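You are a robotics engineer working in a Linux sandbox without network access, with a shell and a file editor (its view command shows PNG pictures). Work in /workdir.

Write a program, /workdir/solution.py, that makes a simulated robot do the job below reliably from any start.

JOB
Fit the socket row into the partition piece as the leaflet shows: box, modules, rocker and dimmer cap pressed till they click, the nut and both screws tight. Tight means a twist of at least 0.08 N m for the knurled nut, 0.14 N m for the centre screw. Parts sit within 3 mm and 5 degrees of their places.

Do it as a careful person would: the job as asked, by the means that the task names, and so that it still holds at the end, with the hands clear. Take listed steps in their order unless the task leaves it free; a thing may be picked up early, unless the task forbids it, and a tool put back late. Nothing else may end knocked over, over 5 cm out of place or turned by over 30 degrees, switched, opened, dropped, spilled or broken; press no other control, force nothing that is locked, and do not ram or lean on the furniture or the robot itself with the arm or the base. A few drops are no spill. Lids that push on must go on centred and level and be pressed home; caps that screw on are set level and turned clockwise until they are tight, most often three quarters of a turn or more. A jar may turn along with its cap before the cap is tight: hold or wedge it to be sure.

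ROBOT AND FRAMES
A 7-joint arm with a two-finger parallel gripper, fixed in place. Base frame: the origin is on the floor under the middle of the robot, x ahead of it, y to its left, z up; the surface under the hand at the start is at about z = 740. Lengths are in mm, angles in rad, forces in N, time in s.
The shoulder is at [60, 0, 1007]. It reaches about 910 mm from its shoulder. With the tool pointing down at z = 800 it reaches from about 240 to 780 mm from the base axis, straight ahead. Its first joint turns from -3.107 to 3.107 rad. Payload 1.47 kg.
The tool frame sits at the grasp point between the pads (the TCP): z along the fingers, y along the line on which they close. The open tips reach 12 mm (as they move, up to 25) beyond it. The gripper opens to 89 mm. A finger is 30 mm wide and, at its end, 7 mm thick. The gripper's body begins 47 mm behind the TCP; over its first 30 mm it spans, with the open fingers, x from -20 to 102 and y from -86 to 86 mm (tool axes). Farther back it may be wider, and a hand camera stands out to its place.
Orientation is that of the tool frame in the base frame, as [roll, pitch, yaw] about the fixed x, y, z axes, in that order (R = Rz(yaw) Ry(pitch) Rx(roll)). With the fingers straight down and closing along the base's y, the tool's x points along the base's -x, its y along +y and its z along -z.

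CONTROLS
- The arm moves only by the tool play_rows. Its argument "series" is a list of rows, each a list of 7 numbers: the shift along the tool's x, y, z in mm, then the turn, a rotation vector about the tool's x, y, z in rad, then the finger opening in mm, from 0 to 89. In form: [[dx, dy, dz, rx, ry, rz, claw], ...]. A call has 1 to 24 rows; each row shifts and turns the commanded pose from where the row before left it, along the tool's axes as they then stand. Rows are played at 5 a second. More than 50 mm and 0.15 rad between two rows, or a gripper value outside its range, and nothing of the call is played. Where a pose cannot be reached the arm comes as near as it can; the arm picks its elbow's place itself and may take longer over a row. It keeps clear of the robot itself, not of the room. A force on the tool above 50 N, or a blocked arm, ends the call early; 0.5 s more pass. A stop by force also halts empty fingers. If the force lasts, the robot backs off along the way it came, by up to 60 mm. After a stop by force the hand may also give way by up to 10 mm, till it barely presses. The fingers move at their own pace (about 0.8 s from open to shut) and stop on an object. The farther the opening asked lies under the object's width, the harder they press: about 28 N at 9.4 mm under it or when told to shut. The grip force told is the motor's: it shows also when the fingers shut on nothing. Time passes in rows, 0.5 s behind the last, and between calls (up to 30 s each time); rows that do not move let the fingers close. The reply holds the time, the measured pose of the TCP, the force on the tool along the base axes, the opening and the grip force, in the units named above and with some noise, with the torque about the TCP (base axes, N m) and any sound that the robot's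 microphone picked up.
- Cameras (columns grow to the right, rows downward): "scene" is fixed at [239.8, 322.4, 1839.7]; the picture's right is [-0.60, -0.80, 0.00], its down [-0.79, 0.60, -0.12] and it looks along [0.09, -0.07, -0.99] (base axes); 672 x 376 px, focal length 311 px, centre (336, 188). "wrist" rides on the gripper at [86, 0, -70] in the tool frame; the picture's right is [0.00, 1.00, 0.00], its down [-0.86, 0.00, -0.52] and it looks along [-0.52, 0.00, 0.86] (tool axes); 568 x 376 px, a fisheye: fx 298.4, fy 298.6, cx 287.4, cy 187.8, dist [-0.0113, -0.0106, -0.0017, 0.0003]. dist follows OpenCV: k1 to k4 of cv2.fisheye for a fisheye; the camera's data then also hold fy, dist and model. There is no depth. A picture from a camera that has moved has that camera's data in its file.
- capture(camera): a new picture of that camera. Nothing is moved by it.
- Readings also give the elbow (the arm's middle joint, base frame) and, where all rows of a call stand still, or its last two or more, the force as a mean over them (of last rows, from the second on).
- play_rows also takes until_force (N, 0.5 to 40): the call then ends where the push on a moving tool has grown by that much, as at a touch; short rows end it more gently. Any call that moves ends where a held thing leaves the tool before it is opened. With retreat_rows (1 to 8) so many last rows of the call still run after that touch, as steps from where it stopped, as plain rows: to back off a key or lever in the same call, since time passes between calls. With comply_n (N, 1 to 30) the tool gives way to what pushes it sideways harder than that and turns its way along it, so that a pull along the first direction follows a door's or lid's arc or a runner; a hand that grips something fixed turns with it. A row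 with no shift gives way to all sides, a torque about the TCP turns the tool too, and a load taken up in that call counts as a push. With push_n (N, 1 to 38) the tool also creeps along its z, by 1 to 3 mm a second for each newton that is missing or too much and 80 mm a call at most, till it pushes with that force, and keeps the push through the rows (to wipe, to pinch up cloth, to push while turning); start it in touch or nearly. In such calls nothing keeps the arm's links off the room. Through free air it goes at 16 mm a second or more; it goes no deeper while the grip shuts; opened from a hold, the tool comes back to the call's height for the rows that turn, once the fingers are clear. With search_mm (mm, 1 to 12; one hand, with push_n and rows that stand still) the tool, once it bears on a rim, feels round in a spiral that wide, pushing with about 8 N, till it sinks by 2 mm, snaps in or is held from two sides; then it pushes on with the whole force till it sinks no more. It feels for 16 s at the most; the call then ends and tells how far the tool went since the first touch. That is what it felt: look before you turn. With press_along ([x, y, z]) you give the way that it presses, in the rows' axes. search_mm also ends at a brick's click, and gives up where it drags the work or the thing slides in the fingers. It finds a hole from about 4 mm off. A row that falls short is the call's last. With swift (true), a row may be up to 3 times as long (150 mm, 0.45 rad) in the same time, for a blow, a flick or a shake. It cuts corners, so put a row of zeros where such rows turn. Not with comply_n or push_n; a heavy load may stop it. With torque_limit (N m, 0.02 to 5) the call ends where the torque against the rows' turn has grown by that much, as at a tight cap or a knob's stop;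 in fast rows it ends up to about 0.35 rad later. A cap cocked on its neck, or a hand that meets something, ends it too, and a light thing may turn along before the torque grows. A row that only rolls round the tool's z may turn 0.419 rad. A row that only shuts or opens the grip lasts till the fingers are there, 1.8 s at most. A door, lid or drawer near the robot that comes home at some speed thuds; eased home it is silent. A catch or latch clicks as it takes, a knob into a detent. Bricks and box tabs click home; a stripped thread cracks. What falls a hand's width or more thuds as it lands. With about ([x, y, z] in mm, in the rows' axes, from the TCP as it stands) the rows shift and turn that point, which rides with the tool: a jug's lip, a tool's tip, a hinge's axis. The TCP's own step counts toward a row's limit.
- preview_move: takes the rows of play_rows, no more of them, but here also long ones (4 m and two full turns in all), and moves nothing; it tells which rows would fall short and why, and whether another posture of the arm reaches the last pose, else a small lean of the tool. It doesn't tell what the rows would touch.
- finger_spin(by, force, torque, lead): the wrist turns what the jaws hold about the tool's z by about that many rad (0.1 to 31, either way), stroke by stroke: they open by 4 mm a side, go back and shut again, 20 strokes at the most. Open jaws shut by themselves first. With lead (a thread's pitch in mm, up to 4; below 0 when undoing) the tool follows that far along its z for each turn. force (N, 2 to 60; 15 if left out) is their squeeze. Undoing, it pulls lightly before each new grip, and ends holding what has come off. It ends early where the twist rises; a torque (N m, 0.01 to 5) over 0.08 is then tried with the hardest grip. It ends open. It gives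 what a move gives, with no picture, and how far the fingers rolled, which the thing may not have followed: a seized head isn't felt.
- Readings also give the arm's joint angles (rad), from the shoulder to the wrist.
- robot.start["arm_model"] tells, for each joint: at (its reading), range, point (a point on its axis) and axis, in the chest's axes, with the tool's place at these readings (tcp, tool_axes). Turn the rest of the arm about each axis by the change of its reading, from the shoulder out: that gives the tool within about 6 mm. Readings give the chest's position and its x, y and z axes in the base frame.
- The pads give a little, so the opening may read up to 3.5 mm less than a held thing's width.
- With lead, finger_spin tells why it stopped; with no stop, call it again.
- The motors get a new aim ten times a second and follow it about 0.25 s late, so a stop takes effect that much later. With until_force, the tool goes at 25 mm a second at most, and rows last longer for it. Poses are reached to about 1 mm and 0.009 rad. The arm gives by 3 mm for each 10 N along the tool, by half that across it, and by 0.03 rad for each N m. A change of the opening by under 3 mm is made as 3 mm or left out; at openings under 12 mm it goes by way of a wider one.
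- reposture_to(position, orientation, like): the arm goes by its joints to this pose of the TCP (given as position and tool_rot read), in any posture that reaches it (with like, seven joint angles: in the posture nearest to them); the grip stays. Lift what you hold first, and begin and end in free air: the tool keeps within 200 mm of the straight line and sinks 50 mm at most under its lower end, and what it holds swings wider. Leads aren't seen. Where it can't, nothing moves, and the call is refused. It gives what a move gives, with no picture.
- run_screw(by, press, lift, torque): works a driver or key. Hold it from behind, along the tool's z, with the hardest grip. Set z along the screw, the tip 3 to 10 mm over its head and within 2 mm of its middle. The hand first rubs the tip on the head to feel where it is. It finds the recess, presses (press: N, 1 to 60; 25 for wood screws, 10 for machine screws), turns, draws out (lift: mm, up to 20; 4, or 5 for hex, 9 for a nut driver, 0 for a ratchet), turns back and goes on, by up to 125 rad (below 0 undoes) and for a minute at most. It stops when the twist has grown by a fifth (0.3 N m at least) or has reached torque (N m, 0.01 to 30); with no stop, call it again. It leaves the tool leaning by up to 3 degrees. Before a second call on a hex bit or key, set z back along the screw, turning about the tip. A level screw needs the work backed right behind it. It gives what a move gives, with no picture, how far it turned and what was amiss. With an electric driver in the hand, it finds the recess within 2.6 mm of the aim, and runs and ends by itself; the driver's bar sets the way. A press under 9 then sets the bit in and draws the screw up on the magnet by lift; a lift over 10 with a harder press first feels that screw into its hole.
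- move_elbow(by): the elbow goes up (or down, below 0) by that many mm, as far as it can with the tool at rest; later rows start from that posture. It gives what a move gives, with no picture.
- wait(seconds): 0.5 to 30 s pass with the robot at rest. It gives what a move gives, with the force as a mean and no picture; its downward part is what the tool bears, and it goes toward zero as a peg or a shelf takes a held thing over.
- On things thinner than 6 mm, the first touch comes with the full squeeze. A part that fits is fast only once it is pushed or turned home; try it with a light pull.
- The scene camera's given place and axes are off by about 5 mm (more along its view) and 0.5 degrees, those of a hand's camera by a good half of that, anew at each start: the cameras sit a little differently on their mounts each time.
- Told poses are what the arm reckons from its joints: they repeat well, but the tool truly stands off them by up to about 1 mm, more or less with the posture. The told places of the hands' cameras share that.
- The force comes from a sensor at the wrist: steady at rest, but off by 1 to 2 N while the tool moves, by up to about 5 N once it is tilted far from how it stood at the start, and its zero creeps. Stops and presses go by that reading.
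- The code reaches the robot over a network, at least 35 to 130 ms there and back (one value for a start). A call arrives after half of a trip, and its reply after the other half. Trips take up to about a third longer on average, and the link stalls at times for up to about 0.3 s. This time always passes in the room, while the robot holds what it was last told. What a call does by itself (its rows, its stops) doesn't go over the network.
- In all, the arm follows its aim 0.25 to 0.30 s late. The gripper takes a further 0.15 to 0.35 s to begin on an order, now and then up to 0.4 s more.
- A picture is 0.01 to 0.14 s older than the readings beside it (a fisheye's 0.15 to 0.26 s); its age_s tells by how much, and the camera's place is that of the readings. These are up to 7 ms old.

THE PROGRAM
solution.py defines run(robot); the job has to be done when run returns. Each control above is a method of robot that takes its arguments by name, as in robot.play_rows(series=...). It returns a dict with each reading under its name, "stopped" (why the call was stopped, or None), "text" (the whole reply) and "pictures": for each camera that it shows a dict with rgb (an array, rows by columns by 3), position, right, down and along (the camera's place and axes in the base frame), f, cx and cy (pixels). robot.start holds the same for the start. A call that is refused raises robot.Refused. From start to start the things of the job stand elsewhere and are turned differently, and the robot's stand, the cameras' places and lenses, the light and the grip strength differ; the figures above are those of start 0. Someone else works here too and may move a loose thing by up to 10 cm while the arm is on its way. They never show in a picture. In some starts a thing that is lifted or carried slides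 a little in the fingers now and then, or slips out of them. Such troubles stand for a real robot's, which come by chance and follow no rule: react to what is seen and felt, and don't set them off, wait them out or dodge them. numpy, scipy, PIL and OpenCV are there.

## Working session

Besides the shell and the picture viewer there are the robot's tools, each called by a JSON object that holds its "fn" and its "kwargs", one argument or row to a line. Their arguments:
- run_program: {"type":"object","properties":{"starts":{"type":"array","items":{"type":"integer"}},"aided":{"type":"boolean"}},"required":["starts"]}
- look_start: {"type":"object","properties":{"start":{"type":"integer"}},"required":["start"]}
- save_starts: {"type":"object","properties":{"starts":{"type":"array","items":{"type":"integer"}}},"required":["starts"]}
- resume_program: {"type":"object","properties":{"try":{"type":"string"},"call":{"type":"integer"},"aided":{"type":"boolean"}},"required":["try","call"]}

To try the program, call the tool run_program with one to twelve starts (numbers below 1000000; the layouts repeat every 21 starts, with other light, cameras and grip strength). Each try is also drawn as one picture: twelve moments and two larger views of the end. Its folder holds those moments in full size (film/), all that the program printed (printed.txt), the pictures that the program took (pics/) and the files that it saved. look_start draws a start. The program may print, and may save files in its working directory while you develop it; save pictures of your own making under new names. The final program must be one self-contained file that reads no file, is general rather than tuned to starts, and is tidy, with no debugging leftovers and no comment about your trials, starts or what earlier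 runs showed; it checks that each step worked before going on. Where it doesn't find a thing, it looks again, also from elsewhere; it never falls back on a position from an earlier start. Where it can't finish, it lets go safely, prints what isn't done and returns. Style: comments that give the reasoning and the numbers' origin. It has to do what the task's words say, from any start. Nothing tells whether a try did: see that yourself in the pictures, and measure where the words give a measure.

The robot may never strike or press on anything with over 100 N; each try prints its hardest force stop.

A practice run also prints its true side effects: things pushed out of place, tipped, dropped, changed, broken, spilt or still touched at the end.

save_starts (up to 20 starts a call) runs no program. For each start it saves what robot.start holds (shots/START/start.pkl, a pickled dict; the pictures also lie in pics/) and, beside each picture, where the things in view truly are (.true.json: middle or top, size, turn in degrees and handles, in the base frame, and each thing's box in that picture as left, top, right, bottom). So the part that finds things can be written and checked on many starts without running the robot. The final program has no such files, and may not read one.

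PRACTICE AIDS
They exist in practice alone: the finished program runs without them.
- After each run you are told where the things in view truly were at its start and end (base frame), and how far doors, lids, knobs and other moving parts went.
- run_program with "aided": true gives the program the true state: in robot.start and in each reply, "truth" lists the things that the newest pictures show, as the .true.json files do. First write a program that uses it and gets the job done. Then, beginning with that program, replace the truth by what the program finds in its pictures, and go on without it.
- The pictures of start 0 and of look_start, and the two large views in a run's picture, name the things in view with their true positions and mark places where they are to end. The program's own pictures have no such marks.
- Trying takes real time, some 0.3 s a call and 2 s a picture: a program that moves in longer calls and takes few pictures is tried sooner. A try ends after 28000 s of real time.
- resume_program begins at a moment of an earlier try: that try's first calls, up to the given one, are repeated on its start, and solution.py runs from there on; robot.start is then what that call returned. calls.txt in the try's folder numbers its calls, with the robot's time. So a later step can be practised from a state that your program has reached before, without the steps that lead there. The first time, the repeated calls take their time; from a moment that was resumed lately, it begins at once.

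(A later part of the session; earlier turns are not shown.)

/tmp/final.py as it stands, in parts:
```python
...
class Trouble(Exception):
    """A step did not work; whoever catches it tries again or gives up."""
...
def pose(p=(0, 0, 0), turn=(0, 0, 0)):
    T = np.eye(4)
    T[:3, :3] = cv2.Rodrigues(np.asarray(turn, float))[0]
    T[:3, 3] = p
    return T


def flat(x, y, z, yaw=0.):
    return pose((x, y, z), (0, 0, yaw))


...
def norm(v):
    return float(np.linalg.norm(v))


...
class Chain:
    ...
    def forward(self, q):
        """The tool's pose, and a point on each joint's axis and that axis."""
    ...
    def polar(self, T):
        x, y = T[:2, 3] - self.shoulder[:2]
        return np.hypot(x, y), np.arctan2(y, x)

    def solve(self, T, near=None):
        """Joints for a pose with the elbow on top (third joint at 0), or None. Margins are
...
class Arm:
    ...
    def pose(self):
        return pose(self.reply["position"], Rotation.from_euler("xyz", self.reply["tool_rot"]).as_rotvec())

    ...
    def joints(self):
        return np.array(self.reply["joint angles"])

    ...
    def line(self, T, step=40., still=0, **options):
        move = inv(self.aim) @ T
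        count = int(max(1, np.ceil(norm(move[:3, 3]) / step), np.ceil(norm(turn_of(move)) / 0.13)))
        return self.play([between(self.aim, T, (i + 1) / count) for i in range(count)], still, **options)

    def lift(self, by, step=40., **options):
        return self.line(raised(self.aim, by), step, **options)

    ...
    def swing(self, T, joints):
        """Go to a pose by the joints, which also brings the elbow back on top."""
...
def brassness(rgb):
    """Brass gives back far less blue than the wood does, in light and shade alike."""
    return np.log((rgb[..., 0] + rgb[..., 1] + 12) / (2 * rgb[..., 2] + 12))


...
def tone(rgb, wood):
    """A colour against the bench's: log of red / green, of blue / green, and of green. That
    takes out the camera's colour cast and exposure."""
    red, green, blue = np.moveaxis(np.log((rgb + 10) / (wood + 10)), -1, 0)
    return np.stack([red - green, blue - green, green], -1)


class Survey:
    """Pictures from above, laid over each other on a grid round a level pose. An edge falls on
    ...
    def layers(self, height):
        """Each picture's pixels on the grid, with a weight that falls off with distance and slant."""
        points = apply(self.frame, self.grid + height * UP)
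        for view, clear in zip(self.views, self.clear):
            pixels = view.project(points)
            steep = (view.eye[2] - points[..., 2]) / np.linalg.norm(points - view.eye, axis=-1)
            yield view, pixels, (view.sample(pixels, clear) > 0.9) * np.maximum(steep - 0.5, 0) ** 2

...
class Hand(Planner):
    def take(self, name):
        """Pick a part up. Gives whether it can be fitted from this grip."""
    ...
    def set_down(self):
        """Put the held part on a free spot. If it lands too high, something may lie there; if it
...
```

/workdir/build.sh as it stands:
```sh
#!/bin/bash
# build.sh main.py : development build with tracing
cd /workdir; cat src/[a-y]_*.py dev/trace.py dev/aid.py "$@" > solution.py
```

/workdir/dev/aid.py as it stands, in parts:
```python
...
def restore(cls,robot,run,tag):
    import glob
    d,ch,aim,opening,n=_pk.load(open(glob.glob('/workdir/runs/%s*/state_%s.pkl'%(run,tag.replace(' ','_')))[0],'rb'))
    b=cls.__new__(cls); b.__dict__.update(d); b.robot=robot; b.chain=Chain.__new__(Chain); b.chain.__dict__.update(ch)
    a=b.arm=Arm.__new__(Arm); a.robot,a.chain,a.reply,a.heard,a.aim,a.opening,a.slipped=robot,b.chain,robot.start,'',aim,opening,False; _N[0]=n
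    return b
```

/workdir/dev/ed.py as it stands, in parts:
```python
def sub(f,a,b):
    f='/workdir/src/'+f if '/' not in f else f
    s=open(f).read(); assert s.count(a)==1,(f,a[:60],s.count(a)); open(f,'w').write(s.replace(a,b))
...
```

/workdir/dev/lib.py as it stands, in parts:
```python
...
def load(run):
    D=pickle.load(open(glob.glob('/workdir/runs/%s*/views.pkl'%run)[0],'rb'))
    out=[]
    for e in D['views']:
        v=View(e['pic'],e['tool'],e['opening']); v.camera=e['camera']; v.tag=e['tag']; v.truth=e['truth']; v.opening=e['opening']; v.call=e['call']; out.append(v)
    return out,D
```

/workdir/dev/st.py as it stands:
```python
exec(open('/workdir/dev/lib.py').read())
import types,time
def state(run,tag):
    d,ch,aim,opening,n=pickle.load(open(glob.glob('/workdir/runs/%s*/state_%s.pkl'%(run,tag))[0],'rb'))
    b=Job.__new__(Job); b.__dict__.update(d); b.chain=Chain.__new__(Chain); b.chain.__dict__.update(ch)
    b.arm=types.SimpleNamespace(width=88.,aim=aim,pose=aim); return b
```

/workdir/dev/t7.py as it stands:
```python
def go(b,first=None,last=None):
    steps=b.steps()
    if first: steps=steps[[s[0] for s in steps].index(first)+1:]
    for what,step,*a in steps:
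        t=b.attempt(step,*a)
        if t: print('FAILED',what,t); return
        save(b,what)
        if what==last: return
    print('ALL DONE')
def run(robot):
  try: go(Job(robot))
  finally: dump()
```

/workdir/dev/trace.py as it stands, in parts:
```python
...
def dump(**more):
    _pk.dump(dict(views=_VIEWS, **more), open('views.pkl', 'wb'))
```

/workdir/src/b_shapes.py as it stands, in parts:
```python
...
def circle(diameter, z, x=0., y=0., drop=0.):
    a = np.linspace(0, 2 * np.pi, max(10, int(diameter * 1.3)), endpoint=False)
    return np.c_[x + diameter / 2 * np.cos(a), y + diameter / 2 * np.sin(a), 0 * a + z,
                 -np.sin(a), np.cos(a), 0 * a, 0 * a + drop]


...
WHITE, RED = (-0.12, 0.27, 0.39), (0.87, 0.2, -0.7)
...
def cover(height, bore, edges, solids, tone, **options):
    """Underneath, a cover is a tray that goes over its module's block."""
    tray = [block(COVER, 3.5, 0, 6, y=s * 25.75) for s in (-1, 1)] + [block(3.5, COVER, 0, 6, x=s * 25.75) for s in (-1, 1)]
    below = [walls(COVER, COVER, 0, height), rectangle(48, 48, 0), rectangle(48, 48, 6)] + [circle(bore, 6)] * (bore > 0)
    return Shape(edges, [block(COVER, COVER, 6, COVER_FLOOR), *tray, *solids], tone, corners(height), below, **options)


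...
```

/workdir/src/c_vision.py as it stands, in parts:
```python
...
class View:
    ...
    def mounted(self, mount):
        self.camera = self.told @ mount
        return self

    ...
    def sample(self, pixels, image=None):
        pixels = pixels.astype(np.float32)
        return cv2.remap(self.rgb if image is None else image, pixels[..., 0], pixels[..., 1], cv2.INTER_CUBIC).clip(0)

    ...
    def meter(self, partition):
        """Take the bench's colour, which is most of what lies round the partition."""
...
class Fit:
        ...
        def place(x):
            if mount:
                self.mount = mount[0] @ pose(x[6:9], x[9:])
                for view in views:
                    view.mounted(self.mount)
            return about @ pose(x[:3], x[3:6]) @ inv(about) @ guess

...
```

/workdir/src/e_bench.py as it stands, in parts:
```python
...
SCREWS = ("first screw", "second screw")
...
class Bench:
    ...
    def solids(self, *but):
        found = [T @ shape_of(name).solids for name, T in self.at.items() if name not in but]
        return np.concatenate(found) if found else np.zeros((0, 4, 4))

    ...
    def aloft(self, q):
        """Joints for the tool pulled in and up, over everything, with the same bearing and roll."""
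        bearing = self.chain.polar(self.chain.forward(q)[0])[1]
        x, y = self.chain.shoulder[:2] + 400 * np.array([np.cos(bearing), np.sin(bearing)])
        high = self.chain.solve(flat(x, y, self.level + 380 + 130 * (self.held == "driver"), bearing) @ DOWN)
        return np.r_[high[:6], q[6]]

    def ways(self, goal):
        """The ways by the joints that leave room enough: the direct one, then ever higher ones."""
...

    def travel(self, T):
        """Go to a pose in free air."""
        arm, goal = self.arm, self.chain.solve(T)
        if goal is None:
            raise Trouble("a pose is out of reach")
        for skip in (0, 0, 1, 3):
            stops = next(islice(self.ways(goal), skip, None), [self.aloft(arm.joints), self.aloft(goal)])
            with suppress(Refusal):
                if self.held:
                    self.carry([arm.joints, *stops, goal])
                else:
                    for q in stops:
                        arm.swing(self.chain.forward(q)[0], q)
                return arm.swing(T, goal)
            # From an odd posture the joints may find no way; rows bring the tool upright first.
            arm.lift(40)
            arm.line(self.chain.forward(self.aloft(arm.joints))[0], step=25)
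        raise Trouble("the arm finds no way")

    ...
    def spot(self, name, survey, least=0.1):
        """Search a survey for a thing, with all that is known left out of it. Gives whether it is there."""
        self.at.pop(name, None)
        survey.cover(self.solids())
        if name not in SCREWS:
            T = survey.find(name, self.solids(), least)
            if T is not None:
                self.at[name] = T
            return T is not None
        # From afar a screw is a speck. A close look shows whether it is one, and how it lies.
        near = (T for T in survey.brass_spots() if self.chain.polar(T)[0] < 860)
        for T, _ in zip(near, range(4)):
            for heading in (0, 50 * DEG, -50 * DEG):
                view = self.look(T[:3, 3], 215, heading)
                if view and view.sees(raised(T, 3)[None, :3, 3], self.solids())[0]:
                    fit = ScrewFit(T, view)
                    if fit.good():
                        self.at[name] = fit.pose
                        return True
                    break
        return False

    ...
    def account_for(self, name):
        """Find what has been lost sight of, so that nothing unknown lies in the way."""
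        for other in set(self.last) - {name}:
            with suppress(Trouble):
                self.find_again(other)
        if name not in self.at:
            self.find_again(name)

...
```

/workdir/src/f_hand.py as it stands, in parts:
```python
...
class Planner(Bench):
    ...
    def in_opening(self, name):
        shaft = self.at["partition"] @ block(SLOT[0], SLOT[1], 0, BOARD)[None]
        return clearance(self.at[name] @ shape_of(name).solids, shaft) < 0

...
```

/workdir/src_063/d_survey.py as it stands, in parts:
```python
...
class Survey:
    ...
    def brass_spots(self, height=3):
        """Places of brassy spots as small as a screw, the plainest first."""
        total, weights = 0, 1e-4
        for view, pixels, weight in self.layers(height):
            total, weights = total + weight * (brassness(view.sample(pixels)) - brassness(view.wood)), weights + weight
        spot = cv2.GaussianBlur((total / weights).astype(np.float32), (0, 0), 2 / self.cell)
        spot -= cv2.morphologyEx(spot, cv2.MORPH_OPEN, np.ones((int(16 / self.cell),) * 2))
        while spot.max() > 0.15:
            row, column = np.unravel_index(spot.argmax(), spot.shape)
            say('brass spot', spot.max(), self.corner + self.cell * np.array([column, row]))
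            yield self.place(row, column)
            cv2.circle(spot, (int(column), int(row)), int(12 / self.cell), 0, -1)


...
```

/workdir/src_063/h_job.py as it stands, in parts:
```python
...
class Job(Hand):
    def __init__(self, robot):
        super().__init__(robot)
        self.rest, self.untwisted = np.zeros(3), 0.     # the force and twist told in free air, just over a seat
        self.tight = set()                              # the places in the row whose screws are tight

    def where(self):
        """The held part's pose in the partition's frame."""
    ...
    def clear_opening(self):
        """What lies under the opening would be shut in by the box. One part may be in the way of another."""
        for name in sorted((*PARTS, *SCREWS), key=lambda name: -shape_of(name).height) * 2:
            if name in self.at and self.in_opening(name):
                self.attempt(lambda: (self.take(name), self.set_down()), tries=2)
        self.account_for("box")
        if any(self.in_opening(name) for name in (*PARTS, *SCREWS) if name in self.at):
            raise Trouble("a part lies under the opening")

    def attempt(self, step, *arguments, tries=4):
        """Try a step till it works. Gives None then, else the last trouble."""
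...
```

View /workdir/v/a.png

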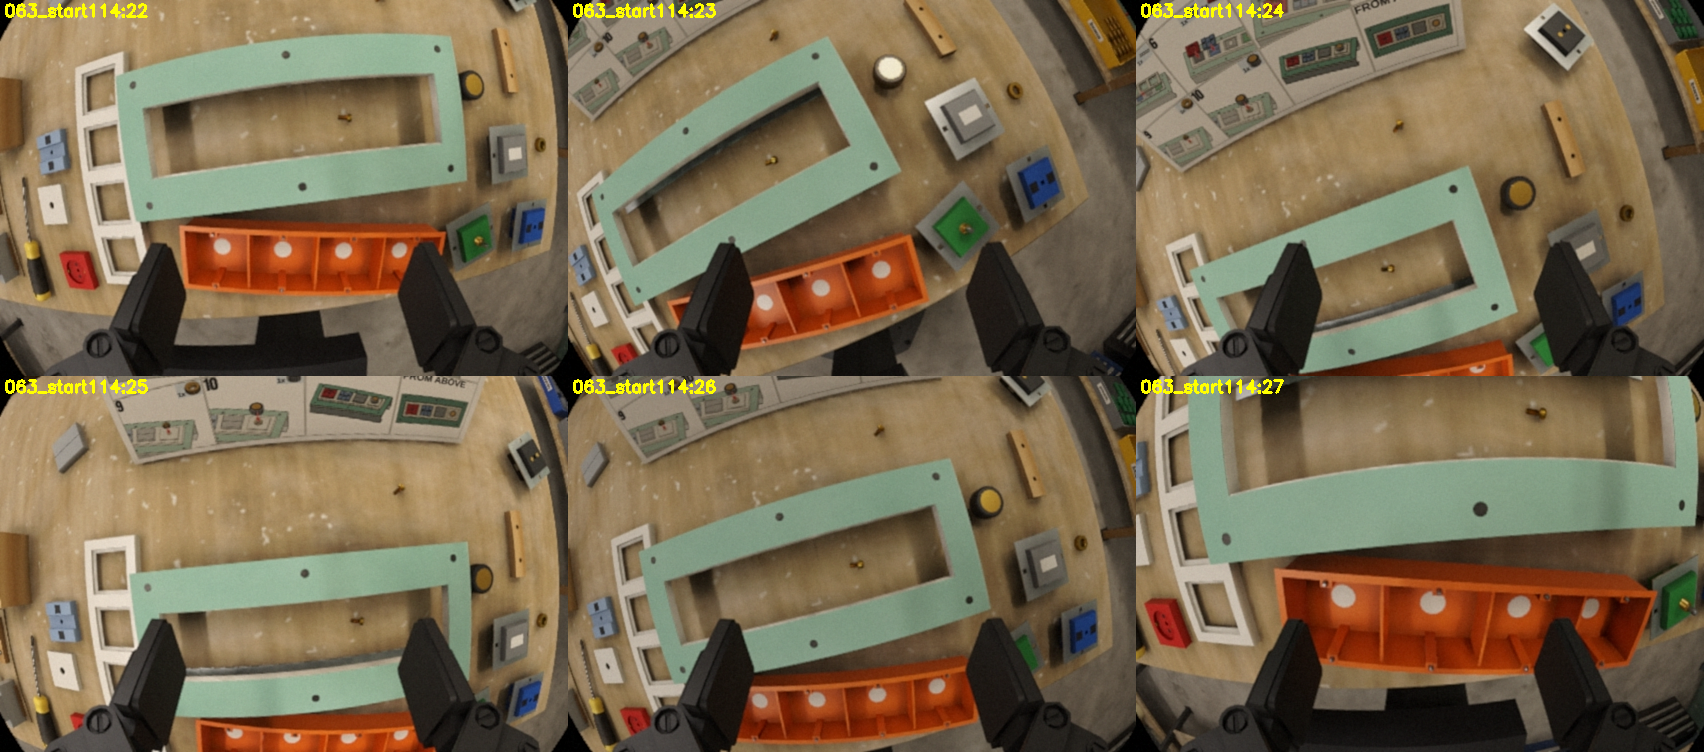

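```bash
cd /workdir && sed -n 1,110p src/c_vision.py && cat > /tmp/a.py <<'E'
exec(open('/workdir/dev/st.py').read())
def new_spots(self,height=3):
    total, weights = 0, 1e-4
    for view, pixels, weight in self.layers(height):
        brass = np.maximum(brassness(view.sample(pixels)) - brassness(view.wood), 0)
        spot = cv2.GaussianBlur(brass.astype(np.float32), (0, 0), 2 / self.cell)
        spot -= cv2.morphologyEx(spot, cv2.MORPH_OPEN, np.ones((int(16 / self.cell),) * 2))
        total, weights = total + weight * spot, weights + weight
    spot=(total/weights).astype(np.float32)
    while spot.max() > 0.1:
        row, column = np.unravel_index(spot.argmax(), spot.shape)
        yield spot.max(),self.place(row, column)
        cv2.circle(spot, (int(column), int(row)), int(12 / self.cell), 0, -1)
def old_spots(self,height=3):
    total, weights = 0, 1e-4
    for view, pixels, weight in self.layers(height):
        total, weights = total + weight * (brassness(view.sample(pixels)) - brassness(view.wood)), weights + weight
    spot = cv2.GaussianBlur((total / weights).astype(np.float32), (0, 0), 2 / self.cell)
    spot -= cv2.morphologyEx(spot, cv2.MORPH_OPEN, np.ones((int(16 / self.cell),) * 2))
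    while spot.max() > 0.15:
        row, column = np.unravel_index(spot.argmax(), spot.shape)
        yield spot.max(),self.place(row, column)
        cv2.circle(spot, (int(column), int(row)), int(12 / self.cell), 0, -1)
def show(b,S,true):
    for f in (old_spots,new_spots):
        print('  ',f.__name__,' '.join('%.2f%s'%(s,'*' if min(norm((T-t)[:2,3]) for t in true)<14 else '') for s,T in islice(((s,T) for s,T in f(S) if b.chain.polar(T)[0]<860),10)))
b=state('063_start114','finding_the_parts'); V,D=load('063_start114')
W=b.at['partition']; V=[v.mounted(b.mount).meter(W) for v in V]
b.at['cap']=flat(524,-279.6,740)
S=Survey(V[22:27],W@pose((60,0,0)),(240,240)); S.cover(b.solids('first screw'))
show(b,S,[W@pose((62,0,0))])
for run in ['063_start%d'%i for i in range(114,126)]+['060_start%d'%i for i in range(102,111)]:
    b=state(run,'finding_the_parts'); V,D=load(run); W=b.at['partition']
    V=[v.mounted(b.mount).meter(W) for v in V[1:17]]
    S=Survey(V,*b.whole); S.cover(b.solids(*SCREWS)); print(run); show(b,S,[b.at[n] for n in SCREWS])
E
python3 /tmp/a.py
```

```text
# ---------------------------------------------------------------- pictures

class View:
    """A picture and its camera. mount is the error of the told camera pose, in its own axes."""

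    def __init__(self, picture, tool=None, opening=0., on_tool=None):
        self.data, self.tool, self.opening = picture, tool, opening
        self.rgb = cv2.GaussianBlur(picture["rgb"].astype(np.float32), (0, 0), 0.6)
        axes = np.array([picture["right"], picture["down"], picture["along"]]).T
        self.told = self.camera = pose(picture["position"], Rotation.from_matrix(axes).as_rotvec())
        if on_tool is not None:
            self.told = self.camera = tool @ on_tool
        self.fingers = [] if tool is None else tool @ fingers(opening)
        self.explain(())

    def mounted(self, mount):
        self.camera = self.told @ mount
        return self

    @property
    def eye(self):
        return self.camera[:3, 3]

    def project(self, points):
        data = self.data
        x, y, z = np.moveaxis((points - self.eye) @ self.camera[:3, :3], -1, 0)
        if "dist" in data:
            radius = np.hypot(x, y) + 1e-9
            angle = np.arctan2(radius, z)
            scale = angle * np.polyval([*data["dist"][::-1], 1], angle ** 2) / radius
        else:
            scale = 1 / np.maximum(z, 1e-3)
        return np.stack([data["f"] * scale * x + data["cx"], data.get("fy", data["f"]) * scale * y + data["cy"]], -1)

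    def ground(self, pixels, height):
        """The points at that height which these pixels show."""
        data = self.data
        xy = (np.asarray(pixels, float) - (data["cx"], data["cy"])) / (data["f"], data.get("fy", data["f"]))
        radius = np.linalg.norm(xy, axis=-1, keepdims=True) + 1e-9
        angle = radius if "dist" in data else np.arctan(radius)
        for _ in range(5 * ("dist" in data)):
            angle = radius / np.polyval([*data["dist"][::-1], 1], angle ** 2)
        ray = np.concatenate([xy / radius * np.sin(angle), np.cos(angle)], -1) @ self.camera[:3, :3].T
        return self.eye + ray * (height - self.eye[2]) / np.minimum(ray[..., 2:], -1e-3)

    def inside(self, pixels):
        """Within the picture, and within the fisheye's round field, which ends at 315 px."""
        height, width = self.rgb.shape[:2]
        u, v = pixels[..., 0], pixels[..., 1]
        good = (u > 4) & (u < width - 5) & (v > 4) & (v < height - 5)
        if "dist" in self.data:
            good &= (np.hypot(u - self.data["cx"], v - self.data["cy"]) < 305) & (v < height - 16)
        return good

    def sample(self, pixels, image=None):
        pixels = pixels.astype(np.float32)
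        return cv2.remap(self.rgb if image is None else image, pixels[..., 0], pixels[..., 1], cv2.INTER_CUBIC).clip(0)

    def clear(self, solids):
        """A mask of the pixels that show neither the fingers nor these solids."""
        mask = self.inside(np.moveaxis(np.indices(self.rgb.shape[:2])[::-1], 0, -1)).astype(np.float32)
        for solid in (*self.fingers, *solids):
            # A fisheye bends long edges, so long solids are drawn piece by piece.
            counts = np.ceil(np.linalg.norm(solid[:3, :3], axis=0) / 25).astype(int)
            lattice = np.stack(np.meshgrid(*(np.linspace(-1, 1, n + 1) for n in counts), indexing="ij"), -1)
            pixels = np.clip(self.project(apply(solid, lattice)), -2000, 2000).astype(np.int32)
            for i, j, k in np.ndindex(*counts):
                cv2.fillConvexPoly(mask, cv2.convexHull(pixels[i:i + 2, j:j + 2, k:k + 2].reshape(-1, 2)), 0)
        return cv2.erode(mask, np.ones((3, 3)))

    def explain(self, things):
        """Mark the edges of known things, given as shape and pose: new is low there, else 1."""
        self.new = np.ones(self.rgb.shape[:2], np.float32)
        solids = [T @ shape.solids for shape, T in things]
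        for shape, T in things:
            edges = apply_edges(T, shape.tumbled.edges)
            edges = edges[~hidden(self.eye, edges[:, :3], np.concatenate(solids), -0.4)]
            ends = self.project(edges[:, None, :3] + edges[:, None, 3:6] * [[-3], [3]])
            cv2.polylines(self.new, np.round(ends.clip(-2000, 2000)).astype(np.int32), False, 0.25, 3)

    def new_at(self, pixels):
        rows, columns = pixels[:, ::-1].round().astype(int).clip(0, np.array(self.new.shape) - 1).T
        return self.new[rows, columns]

    def meter(self, partition):
        """Take the bench's colour, which is most of what lies round the partition."""
        points = apply(partition, np.mgrid[-380:400:10, -200:200:10, 0:1].reshape(3, -1).T)
        colours = self.sample(self.project(points)[None])[0, self.sees(points, partition @ SHAPES["partition"].solids)]
        self.wood = np.median(colours, 0) if len(colours) else np.ones(3)
        for _ in range(3 * (len(colours) > 20)):
            off = np.linalg.norm(tone(colours, self.wood) * (1, 1, 0.3), axis=1)
            self.wood = np.median(colours[off <= np.median(off)], 0)
        return self

    def sees(self, points, blockers=()):
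        return (self.inside(self.project(points)) & ~hidden(self.eye, points, self.fingers, 1.5)
                & ~hidden(self.eye, points, blockers, 0.5))

    def edges(self, shape, T, reach, blockers):
        """Look for the shape's edges within reach pixels of where pose T puts them. Gives the
        samples that should show, and the edge's pixel, normal and step in grey levels at each."""
        points = apply(T, shape.edges[:, :3])
        pixels = self.project(points)
        along = self.project(points + shape.edges[:, 3:6] @ T[:3, :3].T) - pixels
        along /= np.linalg.norm(along, axis=1)[:, None] + 1e-9
        normal = along[:, ::-1] * [-1, 1]
        shown = self.sees(points, blockers) & shape.showing(T, self.eye)
        # A side face seen almost edge-on puts a second edge right next to the one sought.
   old_spots 1.01 0.92 0.92 0.92 0.90 0.90 0.88 0.87 0.86 0.86
   new_spots 0.58 0.54 0.53 0.52 0.51 0.48* 0.47 0.47 0.46 0.44
063_start114
   old_spots 0.53* 0.51*
   new_spots 0.54* 0.51* 0.16 0.16 0.15 0.15 0.15 0.14 0.14 0.14
063_start115
   old_spots 0.58* 0.58* 0.18 0.18
   new_spots 0.58* 0.51* 0.12 0.12 0.12 0.11 0.11 0.10
063_start116
   old_spots 0.46* 0.46* 0.16 0.16
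   new_spots 0.46* 0.45* 0.18 0.17 0.16 0.14 0.14 0.13 0.13 0.13
063_start117
   old_spots 0.59* 0.56* 0.25 0.24 0.20 0.20 0.17 0.16 0.15 0.15
   new_spots 0.57* 0.53* 0.22 0.19 0.18 0.18 0.17 0.17 0.17 0.16
063_start118
   old_spots 0.64* 0.63* 0.19 0.18 0.18 0.17 0.17 0.15 0.15 0.15
   new_spots 0.65* 0.63* 0.29 0.19 0.18 0.18 0.18 0.16 0.16 0.15
063_start119
   old_spots 0.52* 0.49* 0.16
   new_spots 0.49* 0.48* 0.18 0.18 0.17 0.17 0.17 0.16 0.15 0.14
063_start120
   old_spots 0.46* 0.36* 0.17 0.16
   new_spots 0.46* 0.36* 0.19 0.19 0.18 0.17 0.15 0.15 0.14 0.14
063_start121
   old_spots 0.47* 0.44*
   new_spots 0.42* 0.40* 0.25 0.19 0.16 0.14 0.14 0.13 0.13 0.13
063_start122
   old_spots 0.55* 0.52* 0.16 0.16
   new_spots 0.55* 0.53* 0.19 0.18 0.16 0.15 0.14 0.13 0.12 0.12
063_start123
   old_spots 0.45* 0.43* 0.15
   new_spots 0.46* 0.41* 0.11 0.11 0.10
063_start124
   old_spots 0.46* 0.46* 0.18 0.17 0.17 0.15
   new_spots 0.44* 0.43* 0.22 0.21 0.19 0.18 0.18 0.17 0.16 0.16
063_start125
   old_spots 0.53* 0.50* 0.16
   new_spots 0.53* 0.49* 0.14 0.13 0.13 0.12 0.12 0.11 0.11 0.11
060_start102
   old_spots 0.56* 0.52* 0.25 0.20 0.20 0.19 0.19 0.18 0.17 0.17
   new_spots 0.57* 0.49* 0.20 0.19 0.16 0.16 0.16 0.15 0.15 0.12
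060_start103
   old_spots 0.69* 0.59* 0.24 0.22 0.22 0.18 0.18 0.17 0.16 0.16
   new_spots 0.66* 0.57* 0.21 0.18 0.18 0.17 0.15 0.15 0.15 0.15
060_start104
   old_spots 0.60* 0.57* 0.27 0.20 0.20
   new_spots 0.60* 0.55* 0.25 0.21 0.17 0.15 0.15 0.13 0.13 0.13
060_start105
   old_spots 0.55* 0.53* 0.20 0.18
   new_spots 0.53* 0.51* 0.15 0.14 0.14 0.13 0.13 0.12 0.12 0.12
060_start106
   old_spots 0.58* 0.48* 0.20 0.20
   new_spots 0.58* 0.48* 0.17 0.17 0.16 0.15 0.14 0.14 0.14 0.13
060_start107
   old_spots 0.43* 0.42* 0.18 0.17
   new_spots 0.42* 0.41* 0.21 0.15 0.13 0.12 0.12 0.11
060_start108
   old_spots 0.62* 0.57* 0.22 0.21 0.19 0.15
   new_spots 0.63* 0.56* 0.19 0.16 0.16 0.16 0.16 0.15 0.15 0.15
060_start109
   old_spots 0.67* 0.58* 0.28 0.25 0.25 0.24 0.21 0.20 0.20 0.19
   new_spots 0.67* 0.58* 0.27 0.25 0.20 0.19 0.18 0.18 0.18 0.17
060_start110
   old_spots 0.46* 0.44* 0.21 0.20 0.16 0.16
   new_spots 0.48* 0.44* 0.25 0.21 0.20 0.17 0.16 0.16 0.16 0.16
```

```bash
cd /workdir && python3 - <<'E'
s=open('/tmp/a.py').read()
s=s.replace('''        brass = np.maximum(brassness(view.sample(pixels)) - brassness(view.wood), 0)
''','''        colours = view.sample(pixels)
        brass = np.maximum(brassness(colours) - brassness(view.wood), 0) 
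        if RED: brass = brass * (tone(colours, view.wood)[..., 0] < RED)
''').replace("spot -= cv2.morphologyEx(spot, cv2.MORPH_OPEN, np.ones((int(16 / self.cell),) * 2))\n        total","spot -= K*cv2.morphologyEx(spot, cv2.MORPH_OPEN, np.ones((int(16 / self.cell),) * 2))\n        total")
s=s.replace("    for f in (old_spots,new_spots):\n","    global K,RED\n    for f,K,RED in ((old_spots,0,0),(new_spots,2,0),(new_spots,1,0.35),(new_spots,2,0.35)):\n").replace("range(114,126)","range(114,120)").replace("range(102,111)","range(102,106)")
open('/tmp/a.py','w').write(s)
E
python3 /tmp/a.py
```

```text
   old_spots 1.01 0.92 0.92 0.92 0.90 0.90 0.88 0.87 0.86 0.86
   new_spots 0.42* 0.19 0.15 0.13 0.13 0.11 0.10
   new_spots 0.48* 0.24 0.22 0.20 0.20 0.19 0.15 0.14 0.14 0.13
   new_spots 0.42* 0.24 0.21 0.20 0.19 0.17 0.14 0.12 0.12 0.11
063_start114
   old_spots 0.53* 0.51*
   new_spots 0.50* 0.45* 0.15 0.13 0.12 0.10
   new_spots 0.54* 0.51* 0.19 0.16 0.16 0.15 0.15 0.15 0.14 0.14
   new_spots 0.50* 0.44* 0.18 0.15 0.15 0.13 0.12 0.11 0.11 0.11
063_start115
   old_spots 0.58* 0.58* 0.18 0.18
   new_spots 0.53* 0.49* 0.10
   new_spots 0.58* 0.51* 0.12 0.12 0.12 0.11 0.11 0.11 0.10
   new_spots 0.53* 0.50* 0.11 0.10
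063_start116
   old_spots 0.46* 0.46* 0.16 0.16
   new_spots 0.45* 0.38* 0.16 0.13 0.12 0.11
   new_spots 0.46* 0.46* 0.23 0.19 0.18 0.17 0.14 0.14 0.14 0.14
   new_spots 0.45* 0.39* 0.21 0.16 0.14 0.12 0.12 0.12 0.11 0.11
063_start117
   old_spots 0.59* 0.56* 0.25 0.24 0.20 0.20 0.17 0.16 0.15 0.15
   new_spots 0.56* 0.52* 0.13 0.12 0.12 0.11 0.11* 0.10 0.10
   new_spots 0.57* 0.53* 0.22 0.20 0.19 0.18 0.17 0.17 0.17 0.16
   new_spots 0.56* 0.52* 0.19 0.14 0.14 0.14 0.13 0.13 0.13 0.12
063_start118
   old_spots 0.64* 0.63* 0.19 0.18 0.18 0.17 0.17 0.15 0.15 0.15
   new_spots 0.59* 0.52* 0.29 0.14 0.13 0.13 0.12 0.12
   new_spots 0.60* 0.56* 0.29 0.22 0.22 0.22 0.21 0.19 0.18 0.18*
   new_spots 0.53* 0.44* 0.29 0.21 0.21 0.18 0.18 0.17 0.17 0.16
063_start119
   old_spots 0.52* 0.49* 0.16
   new_spots 0.47* 0.41* 0.11
   new_spots 0.49* 0.48* 0.22 0.20 0.18 0.18 0.17 0.17 0.15 0.14
   new_spots 0.47* 0.41* 0.20 0.17 0.17 0.16 0.15 0.13 0.11 0.11
060_start102
   old_spots 0.56* 0.52* 0.25 0.20 0.20 0.19 0.19 0.18 0.17 0.17
   new_spots 0.49* 0.48* 0.12 0.11 0.10
   new_spots 0.51* 0.48* 0.20 0.19 0.17 0.16 0.16 0.15 0.15 0.14
   new_spots 0.48* 0.43* 0.16 0.13 0.12 0.12 0.12 0.11 0.11 0.10
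060_start103
   old_spots 0.69* 0.59* 0.24 0.22 0.22 0.18 0.18 0.17 0.16 0.16
   new_spots 0.65* 0.55* 0.13 0.13 0.13 0.12
   new_spots 0.66* 0.55* 0.21 0.21 0.20 0.18 0.18 0.18 0.18 0.17
   new_spots 0.65* 0.54* 0.21 0.20 0.18 0.18 0.16 0.15 0.15 0.15
060_start104
   old_spots 0.60* 0.57* 0.27 0.20 0.20
   new_spots 0.56* 0.54* 0.15 0.14 0.12
   new_spots 0.60* 0.54* 0.25 0.19 0.19 0.18 0.18 0.15 0.15 0.15
   new_spots 0.56* 0.53* 0.19 0.19 0.18 0.15 0.14 0.14 0.14 0.14
060_start105
   old_spots 0.55* 0.53* 0.20 0.18
   new_spots 0.50* 0.45* 0.12 0.11
   new_spots 0.53* 0.51* 0.16 0.15 0.15 0.14 0.14 0.14 0.14 0.14
   new_spots 0.50* 0.45* 0.15 0.14 0.14 0.14 0.13 0.12 0.12 0.11
```

```bash
cd /workdir && cat dev/ed.py && python3 - <<'E'
import sys; sys.path.insert(0,'dev')
from ed import *
sub('src/d_survey.py','''        """Places of brassy spots as small as a screw, the plainest first."""
        total, weights = 0, 1e-4
        for view, pixels, weight in self.layers(height):
            total, weights = total + weight * (brassness(view.sample(pixels)) - brassness(view.wood)), weights + weight
        spot = cv2.GaussianBlur((total / weights).astype(np.float32), (0, 0), 2 / self.cell)
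        spot -= cv2.morphologyEx(spot, cv2.MORPH_OPEN, np.ones((int(16 / self.cell),) * 2))
        while spot.max() > 0.15:
''','''        """Places of brassy spots as small as a screw, the plainest first. What is brassy over more
        than 16 mm counts against a spot, for the orange box is so too and may have been moved."""
        total, weights = 0, 1e-4
        for view, pixels, weight in self.layers(height):
            brass = np.maximum(brassness(view.sample(pixels)) - brassness(view.wood), 0)
            brass = cv2.GaussianBlur(brass.astype(np.float32), (0, 0), 2 / self.cell)
            wide = cv2.morphologyEx(brass, cv2.MORPH_OPEN, np.ones((int(16 / self.cell),) * 2))
            total, weights = total + weight * (brass - 2 * wide), weights + weight
        spot = (total / weights).astype(np.float32)
        # A screw gives 0.35 to 0.65 where it is in full view.
        while spot.max() > 0.12:
''')
sub('src/e_bench.py','''        for T, _ in zip(near, range(4)):
''','''        for T in islice(near, 6):
''')
sub('src/e_bench.py','''    def travel(self, T):
        """Go to a pose in free air."""
        arm, goal = self.arm, self.chain.solve(T)
        if goal is None:
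            raise Trouble("a pose is out of reach")
        for skip in (0, 0, 1, 3):
            stops = next(islice(self.ways(goal), skip, None), [self.aloft(arm.joints), self.aloft(goal)])
''','''    def stand_up(self):
        """Rows may leave the first and the third joint turned far against each other, and then
        the joints find no way. With the upper arm upright the two share their axis, so there
        they can be turned back while the tool stays in its place."""
        arm, q = self.arm, self.aloft(self.arm.joints)
        q[1], q[3] = 0, q[3] + q[1]
        T = self.chain.forward(q)[0]
        arm.lift(40, step=25)
        arm.line(T, step=25)
        with suppress(Refusal):
            arm.swing(T, q)

    def travel(self, T):
        """Go to a pose in free air."""
        arm, goal = self.arm, self.chain.solve(T)
        if goal is None:
            raise Trouble("a pose is out of reach")
        for count, skip in enumerate((0, 0, 1, 3)):
            if count or abs(arm.joints[2]) > np.pi / 2:
                self.stand_up()
            stops = next(islice(self.ways(goal), skip, None), [self.aloft(arm.joints), self.aloft(goal)])
''')
sub('src/e_bench.py','''                return arm.swing(T, goal)
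            # From an odd posture the joints may find no way; rows bring the tool upright first.
            arm.lift(40)
            arm.line(self.chain.forward(self.aloft(arm.joints))[0], step=25)
''','''                return arm.swing(T, goal)
''')
sub('src/h_job.py','''        self.tight = set()                              # the places in the row whose screws are tight
''','''        self.tight = set()                              # the places in the row whose screws are tight
        self.fetched_out = set()                        # the parts that lay under the opening
''')
sub('src/h_job.py','''            if name in self.at and self.in_opening(name):
                self.attempt(lambda: (self.take(name), self.set_down()), tries=2)
        self.account_for("box")
''','''            if name in self.at and self.in_opening(name):
                self.fetched_out.add(name)
                self.attempt(lambda: (self.take(name), self.set_down()), tries=2)
        # One that has been lost sight of may still be in there.
        for name in (*self.fetched_out, "box"):
            self.account_for(name)
''')
E
cat > /tmp/r.py <<'E'
def run(robot):
  try:
    b=restore(Job,robot,'063_start116','finding the parts'); b.fetched_out=set(); go(b,'finding the parts','the box')
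  finally: dump()
E
./build.sh /tmp/r.py
```

```text
def sub(f,a,b):
    f='/workdir/src/'+f if '/' not in f else f
    s=open(f).read(); assert s.count(a)==1,(f,a[:60],s.count(a)); open(f,'w').write(s.replace(a,b))
def between_(f,a,b,new):
    """replace from the start of a up to (not including) b; b None = end of file"""
    f='/workdir/src/'+f if '/' not in f else f
    s=open(f).read(); assert s.count(a)==1,(f,a,s.count(a)); i=s.index(a); j=s.index(b,i+1) if b else len(s); open(f,'w').write(s[:i]+new+s[j:])
```

{"fn": "resume_program", "kwargs": {
  "try": "063_start116",
  "call": 64
}}

```text
start 116: the program crashed; ended at 121 s after 0 calls; force stops 0; side effects: none; picture: runs/064_start116/film.png
truly, at the start (base frame, mm): four-way frame middle [257.0, 497.0, 746.0], turned 47.0 degrees; socket cover middle [85.0, 456.0, 747.0], turned 126.0 degrees; data cover middle [196.0, 618.0, 747.0], turned -50.0 degrees; dimmer cover middle [116.0, 541.0, 744.0], turned -60.0 degrees; cavity box middle [303.0, 243.0, 765.0], turned -50.0 degrees; power module middle [529.0, 115.0, 759.0], turned 52.0 degrees; data module middle [556.0, -3.0, 759.0], turned -25.0 degrees; switch module middle [590.0, 194.0, 759.0], turned 40.0 degrees; dimmer module middle [498.0, 270.0, 770.0], turned 47.0 degrees; switch rocker middle [274.0, 672.0, 747.0], turned -147.0 degrees; knurled nut middle [714.0, 123.0, 744.0], turned -155.0 degrees; dimmer cap middle [710.0, 286.0, 751.0], turned -127.0 degrees; centre screw middle [423.0, 92.0, 744.0], turned -60.0 degrees
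truly, at the end (base frame, mm): four-way frame middle [257.0, 497.0, 746.0], turned 47.0 degrees; socket cover middle [85.0, 456.0, 747.0], turned 126.0 degrees; data cover middle [196.0, 618.0, 747.0], turned -50.0 degrees; dimmer cover middle [116.0, 541.0, 744.0], turned -60.0 degrees; cavity box middle [303.0, 243.0, 765.0], turned -50.0 degrees; power module middle [529.0, 115.0, 759.0], turned 52.0 degrees; data module middle [556.0, -3.0, 759.0], turned -25.0 degrees; switch module middle [590.0, 194.0, 759.0], turned 40.0 degrees; dimmer module middle [498.0, 270.0, 770.0], turned 47.0 degrees; switch rocker middle [274.0, 672.0, 747.0], turned -147.0 degrees; knurled nut middle [714.0, 123.0, 744.0], turned -155.0 degrees; dimmer cap middle [710.0, 286.0, 751.0], turned -127.0 degrees; centre screw middle [677.0, 331.0, 744.0], turned 171.0 degrees; socket row leaflet middle [677.0, 559.0, 873.0], turned -44.0 degrees
Traceback (most recent call last):
  File "solution.py", line 2352, in run
    b=restore(Job,robot,'063_start116','finding the parts'); b.fetched_out=set(); go(b,'finding the parts','the box')
                                                                                  ^^
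NameError: name 'go' is not defined
```

```bash
cd /workdir && ./build.sh dev/t7.py /tmp/r.py
```

```text
(no output)
```

{"fn": "resume_program", "kwargs": {
  "try": "063_start116",
  "call": 64
}}

```text
start 116: the program ran to its end; ended at 1047 s after 347 calls; force stops 0; side effects: none; picture: runs/065_start116/film.png
truly, at the start (base frame, mm): four-way frame middle [257.0, 497.0, 746.0], turned 47.0 degrees; socket cover middle [85.0, 456.0, 747.0], turned 126.0 degrees; data cover middle [196.0, 618.0, 747.0], turned -50.0 degrees; dimmer cover middle [116.0, 541.0, 744.0], turned -60.0 degrees; cavity box middle [303.0, 243.0, 765.0], turned -50.0 degrees; power module middle [529.0, 115.0, 759.0], turned 52.0 degrees; data module middle [556.0, -3.0, 759.0], turned -25.0 degrees; switch module middle [590.0, 194.0, 759.0], turned 40.0 degrees; dimmer module middle [498.0, 270.0, 770.0], turned 47.0 degrees; switch rocker middle [274.0, 672.0, 747.0], turned -147.0 degrees; knurled nut middle [714.0, 123.0, 744.0], turned -155.0 degrees; dimmer cap middle [710.0, 286.0, 751.0], turned -127.0 degrees; centre screw middle [423.0, 92.0, 744.0], turned -60.0 degrees
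truly, at the end (base frame, mm): four-way frame middle [252.0, 500.0, 746.0], turned 49.0 degrees; socket cover middle [85.0, 456.0, 747.0], turned 126.0 degrees; data cover middle [196.0, 618.0, 747.0], turned -50.0 degrees; dimmer cover middle [116.0, 541.0, 744.0], turned -60.0 degrees; cavity box middle [428.0, 343.0, 783.0], turned -45.0 degrees; power module middle [529.0, 115.0, 759.0], turned 52.0 degrees; data module middle [556.0, -3.0, 759.0], turned -25.0 degrees; switch module middle [590.0, 194.0, 759.0], turned 40.0 degrees; dimmer module middle [647.0, 55.0, 772.0], turned 0.0 degrees; switch rocker middle [274.0, 672.0, 747.0], turned -147.0 degrees; knurled nut middle [714.0, 123.0, 744.0], turned -155.0 degrees; dimmer cap middle [710.0, 286.0, 751.0], turned -127.0 degrees; centre screw middle [677.0, 331.0, 744.0], turned 171.0 degrees; socket row leaflet middle [677.0, 559.0, 873.0], turned -44.0 degrees
truly, parts that move: way bar (green end pushed in: it drives in; red: o slides from -5 (shut) to 5 (open) mm: 5 at the start, 5 to 5 on the way, 5 at the end; electric cross screwdriver shaft turns from 0 (shut) to 360 (open) degrees: -0 at the start, -0 to -0 on the way, -0 at the end
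TROUBLE the arm finds no way
TROUBLE in recover a thing slipped out of the fingers
TROUBLE a thing slipped out of the fingers
```

```bash
cd /workdir && cat runs/065_start116/trace.txt | grep -v "   fit \|squared" | cut -c1-190 | head -75
```

```text
grip dimmer module heading 0.0 lean 0.01528727445971588 opening 26.0 tool [ 0.    0.   64.62] 10.0 False cost 15.0
  #65 rows3  t 124.1 [648.9, 312.4, 852.1] F [-0.1, -0.1, -0.1] w 88.8 0.0 j3 0.01 
  #66 reposture_to  t 125.9 [499.0, 270.0, 895.5] F [0.1, 0.1, 0.3] w 88.8 0.1 j3 0.05 
  #67 rows1  t 126.8 [499.2, 269.9, 895.1] F [-0.2, 0.2, 0.2] w 88.8 0.0 j3 0.05 
  #68 capture 0 None
  #69 rows3  t 131.3 [499.2, 270.0, 895.1] F [-0.1, 0.1, 0.1] w 25.7 0.1 j3 0.05 
  #70 rows1  t 132.2 [499.8, 270.1, 880.4] F [0.2, 0.4, 0.5] w 25.7 0.0 j3 0.05 
  #71 rows13 {'until_force': 6} t 135.9 [499.2, 270.0, 805.7] F [-0.4, 0.1, 0.7] w 25.7 0.3 j3 0.05 
  #72 rows3  t 137.8 [499.3, 270.0, 805.5] F [-0.3, 0.0, 0.5] w 9.7 27.5 j3 0.05 
  #73 rows24 {'until_force': 12} t 143.3 [470.7, 272.1, 833.9] F [-0.1, -0.1, -0.8] w 9.7 28.5 j3 0.28 
  #74 rows23 {'until_force': 12} t 148.6 [465.4, 266.6, 888.0] F [0.3, 0.0, -1.0] w 9.7 28.0 j3 1.73 
  #75 rows2  t 149.7 [464.7, 266.2, 923.2] F [0.1, 0.1, -1.3] w 9.7 28.1 j3 2.49 
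  #76 rows6  t 151.7 [465.3, 265.7, 923.4] F [0.1, -0.2, -1.3] w 9.7 28.1 j3 2.61 
  #77 rows1  t 152.6 [464.8, 266.2, 923.6] F [-0.1, -0.1, -0.8] w 9.7 27.4 j3 2.61 
  #78 capture 1 dimmer module
in hand [-0.27  0.12 65.04] [-0.    0.    0.09]
  #79 rows2  t 157.3 [464.9, 266.1, 963.4] F [0.0, 0.2, -0.9] w 9.7 27.3 j3 2.58 
  #80 rows7  t 159.4 [455.5, 260.3, 1116.7] F [0.1, -0.1, -0.6] w 9.7 28.2 j3 2.48 
  #81 reposture_to  t 164.0 [456.4, 260.7, 1116.4] F [0.2, 0.0, -0.4] w 9.7 27.7 j3 2.48 
  #82 rows6  t 166.1 [499.7, 279.7, 1188.3] F [-0.1, -0.3, -0.6] w 9.7 27.8 j3 2.33 
  #83 move_elbow {'by': 100} t 167.1 [499.2, 280.0, 1188.0] F [-0.2, -0.1, -0.5] w 9.7 27.6 j3 2.33 out of reach, approached as far as the arm can: row 1
  #84 rows6  t 169.1 [547.4, 341.3, 1087.0] F [-0.1, 0.2, -0.4] w 9.7 27.8 j3 2.33 
  #85 move_elbow {'by': 100} t 170.4 [547.2, 341.9, 1087.1] F [0.4, 0.2, -0.3] w 9.7 28.5 j3 2.68 out of reach, approached as far as the arm can: row 1
  #86 rows6  t 172.4 [543.9, 409.8, 968.0] F [0.1, 0.2, -0.4] w 9.7 28.1 j3 2.53 
  #87 move_elbow {'by': 100} t 173.6 [543.8, 409.4, 968.1] F [0.0, 0.0, -0.5] w 9.7 28.0 j3 2.73 out of reach, approached as far as the arm can: row 1
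  #88 rows5  t 176.1 [521.4, 462.4, 893.5] F [0.0, 0.2, -0.7] w 9.7 28.0 j3 2.54 
  #89 move_elbow {'by': 100} t 177.2 [521.4, 462.3, 893.6] F [0.0, -0.2, -0.8] w 9.7 27.9 j3 2.66 out of reach, approached as far as the arm can: row 1
  #90 rows2  t 179.2 [521.5, 463.1, 934.2] F [0.0, -0.3, -0.7] w 9.7 28.0 j3 2.59 
  #91 rows11  t 182.1 [395.0, 335.8, 1115.8] F [-0.2, 0.1, -0.7] w 9.7 28.0 j3 2.45 
  #92 reposture_to  t 186.6 [394.5, 335.3, 1116.1] F [-0.2, -0.1, -0.9] w 9.7 27.2 j3 2.45 
  #93 rows6  t 188.6 [479.2, 341.8, 1168.9] F [-0.3, 0.2, -0.7] w 9.7 27.8 j3 2.21 
  #94 move_elbow {'by': 100} t 189.6 [478.7, 342.8, 1169.1] F [0.1, 0.0, -0.5] w 9.7 27.5 j3 2.21 out of reach, approached as far as the arm can: row 1
  #95 rows6  t 191.7 [525.0, 391.5, 1052.6] F [-0.1, 0.2, -0.5] w 9.7 28.2 j3 2.34 
  #96 move_elbow {'by': 100} t 192.8 [524.9, 391.3, 1052.8] F [-0.1, 0.2, -0.5] w 9.7 27.8 j3 2.49 out of reach, approached as far as the arm can: row 1
  #97 rows6  t 194.7 [526.1, 443.2, 926.5] F [0.4, -0.1, -0.3] w 9.7 28.2 j3 2.53 
  #98 move_elbow {'by': 100} t 195.8 [525.8, 443.5, 926.6] F [0.0, 0.1, -0.4] w 9.7 27.7 j3 2.73 out of reach, approached as far as the arm can: row 1
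  #99 rows2  t 197.7 [520.9, 462.6, 893.9] F [-0.2, -0.1, -0.7] w 9.7 28.0 j3 2.58 
  #100 move_elbow {'by': 100} t 198.9 [520.9, 462.6, 893.9] F [0.0, -0.1, -0.6] w 9.7 27.9 j3 2.74 out of reach, approached as far as the arm can: row 1
  #101 rows2  t 200.2 [520.9, 462.6, 933.5] F [-0.1, 0.0, -0.3] w 9.7 28.3 j3 2.61 
  #102 rows11  t 204.1 [394.8, 335.8, 1115.6] F [0.0, 0.0, -0.3] w 9.7 28.0 j3 2.48 
  #103 reposture_to  t 208.7 [394.9, 336.1, 1116.5] F [0.0, 0.1, -0.6] w 9.7 27.4 j3 2.47 
  #104 rows6  t 211.2 [445.6, 386.5, 1094.4] F [0.1, 0.0, -0.6] w 9.7 28.0 j3 2.44 
  #105 move_elbow {'by': 100} t 212.1 [445.5, 386.3, 1094.7] F [0.1, 0.1, -0.4] w 9.7 27.9 j3 2.44 out of reach, approached as far as the arm can: row 1
  #106 rows6  t 214.8 [503.0, 444.5, 984.2] F [0.0, -0.2, -0.3] w 9.7 27.6 j3 2.48 
  #107 move_elbow {'by': 100} t 216.0 [503.1, 444.4, 984.9] F [-0.1, 0.1, -0.5] w 9.7 28.1 j3 2.67 out of reach, approached as far as the arm can: row 1
  #108 rows5  t 217.7 [521.6, 462.7, 894.1] F [-0.2, 0.0, -0.6] w 9.7 27.5 j3 2.57 
  #109 move_elbow {'by': 100} t 218.8 [521.4, 462.6, 894.0] F [-0.2, -0.3, -0.7] w 9.7 27.8 j3 2.73 out of reach, approached as far as the arm can: row 1
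  #110 rows2  t 220.1 [520.8, 462.7, 934.7] F [0.1, 0.4, -0.4] w 9.7 27.9 j3 2.63 
  #111 rows11  t 223.0 [394.9, 335.6, 1115.3] F [-0.5, 0.2, -0.8] w 9.7 28.4 j3 2.50 
  #112 reposture_to  t 227.5 [395.3, 335.5, 1116.6] F [0.2, -0.1, -0.6] w 9.7 28.3 j3 2.50 
  #113 rows6  t 230.5 [476.1, 339.9, 1176.8] F [-0.1, 0.2, -0.7] w 9.7 28.0 j3 2.26 
  #114 move_elbow {'by': 100} t 231.5 [475.5, 341.1, 1176.6] F [-0.3, -0.2, -0.7] w 9.7 28.0 j3 2.26 out of reach, approached as far as the arm can: row 1
  #115 rows6  t 233.4 [525.7, 387.5, 1063.2] F [0.6, -0.4, 0.3] w 9.7 28.5 j3 2.37 
  #116 move_elbow {'by': 100} t 234.6 [524.4, 388.0, 1061.7] F [0.3, 0.1, -0.6] w 9.7 27.6 j3 2.60 out of reach, approached as far as the arm can: row 1
  #117 rows6  t 236.6 [527.3, 438.9, 936.8] F [0.0, -0.1, -0.5] w 9.7 28.1 j3 2.54 
  #118 move_elbow {'by': 100} t 237.9 [527.3, 438.9, 936.4] F [-0.2, -0.1, -0.7] w 9.7 28.1 j3 2.65 out of reach, approached as far as the arm can: row 1
  #119 rows3  t 240.0 [521.4, 462.0, 894.3] F [-0.1, -0.2, -0.6] w 9.7 28.1 j3 2.56 
  #120 move_elbow {'by': 100} t 241.2 [521.0, 462.3, 893.9] F [-0.3, 0.1, -0.4] w 9.7 27.5 j3 2.72 out of reach, approached as far as the arm can: row 1
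TROUBLE the arm finds no way
== saved trouble120 at call 120
  #121 rows4  t 242.9 [521.5, 461.8, 941.0] F [0.1, -0.1, -0.5] w 9.7 27.4 j3 2.60 
  #122 rows2  t 246.8 [521.7, 461.7, 980.5] F [0.1, -0.1, -0.6] w 9.7 28.0 j3 2.58 
  #123 rows9  t 249.4 [395.0, 336.0, 1116.8] F [0.2, 0.0, -0.7] w 9.7 27.8 j3 2.48 
  #124 reposture_to  t 253.9 [394.5, 335.6, 1116.5] F [-0.4, 0.2, -0.5] w 9.7 28.3 j3 2.48 
  #125 rows6  t 256.8 [474.8, 342.6, 1173.5] F [-0.1, 0.1, -0.6] w 9.7 28.0 j3 2.24 
  #126 move_elbow {'by': 100} t 257.8 [475.0, 342.4, 1173.3] F [-0.1, -0.2, -0.6] w 9.7 28.4 j3 2.24 out of reach, approached as far as the arm can: row 1
  #127 rows6  t 259.7 [524.4, 389.6, 1059.4] F [0.3, -0.2, -0.1] w 9.7 27.8 j3 2.36 
  #128 move_elbow {'by': 100} t 260.8 [524.0, 389.3, 1058.4] F [-0.1, -0.2, -0.4] w 9.7 27.5 j3 2.56 out of reach, approached as far as the arm can: row 1
  #129 rows6  t 262.7 [527.2, 433.1, 951.6] F [-0.1, -0.2, 0.4] w 0.0 22.6 j3 2.56 heard: thud | stopped in row 6: the held thing left the tool; the commanded pose is now the measured one
TROUBLE in recover a thing slipped out of the fingers
  #130 rows3  t 264.8 [528.5, 432.5, 951.6] F [0.2, -0.2, 0.7] w 0.0 22.5 j3 2.56 
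  #131 rows3  t 266.4 [528.2, 433.6, 951.7] F [0.0, 0.0, 0.6] w 15.9 0.1 j3 2.56 
  #132 rows1  t 267.3 [528.2, 433.6, 951.8] F [0.0, 0.1, 0.7] w 15.9 0.0 j3 2.56 
  #133 rows3  t 269.4 [528.2, 433.6, 951.7] F [-0.1, -0.1, 0.9] w 88.8 0.1 j3 2.56 
  #134 rows2  t 270.5 [528.0, 432.9, 990.8] F [0.3, -0.2, 0.3] w 88.8 0.0 j3 2.53 
```

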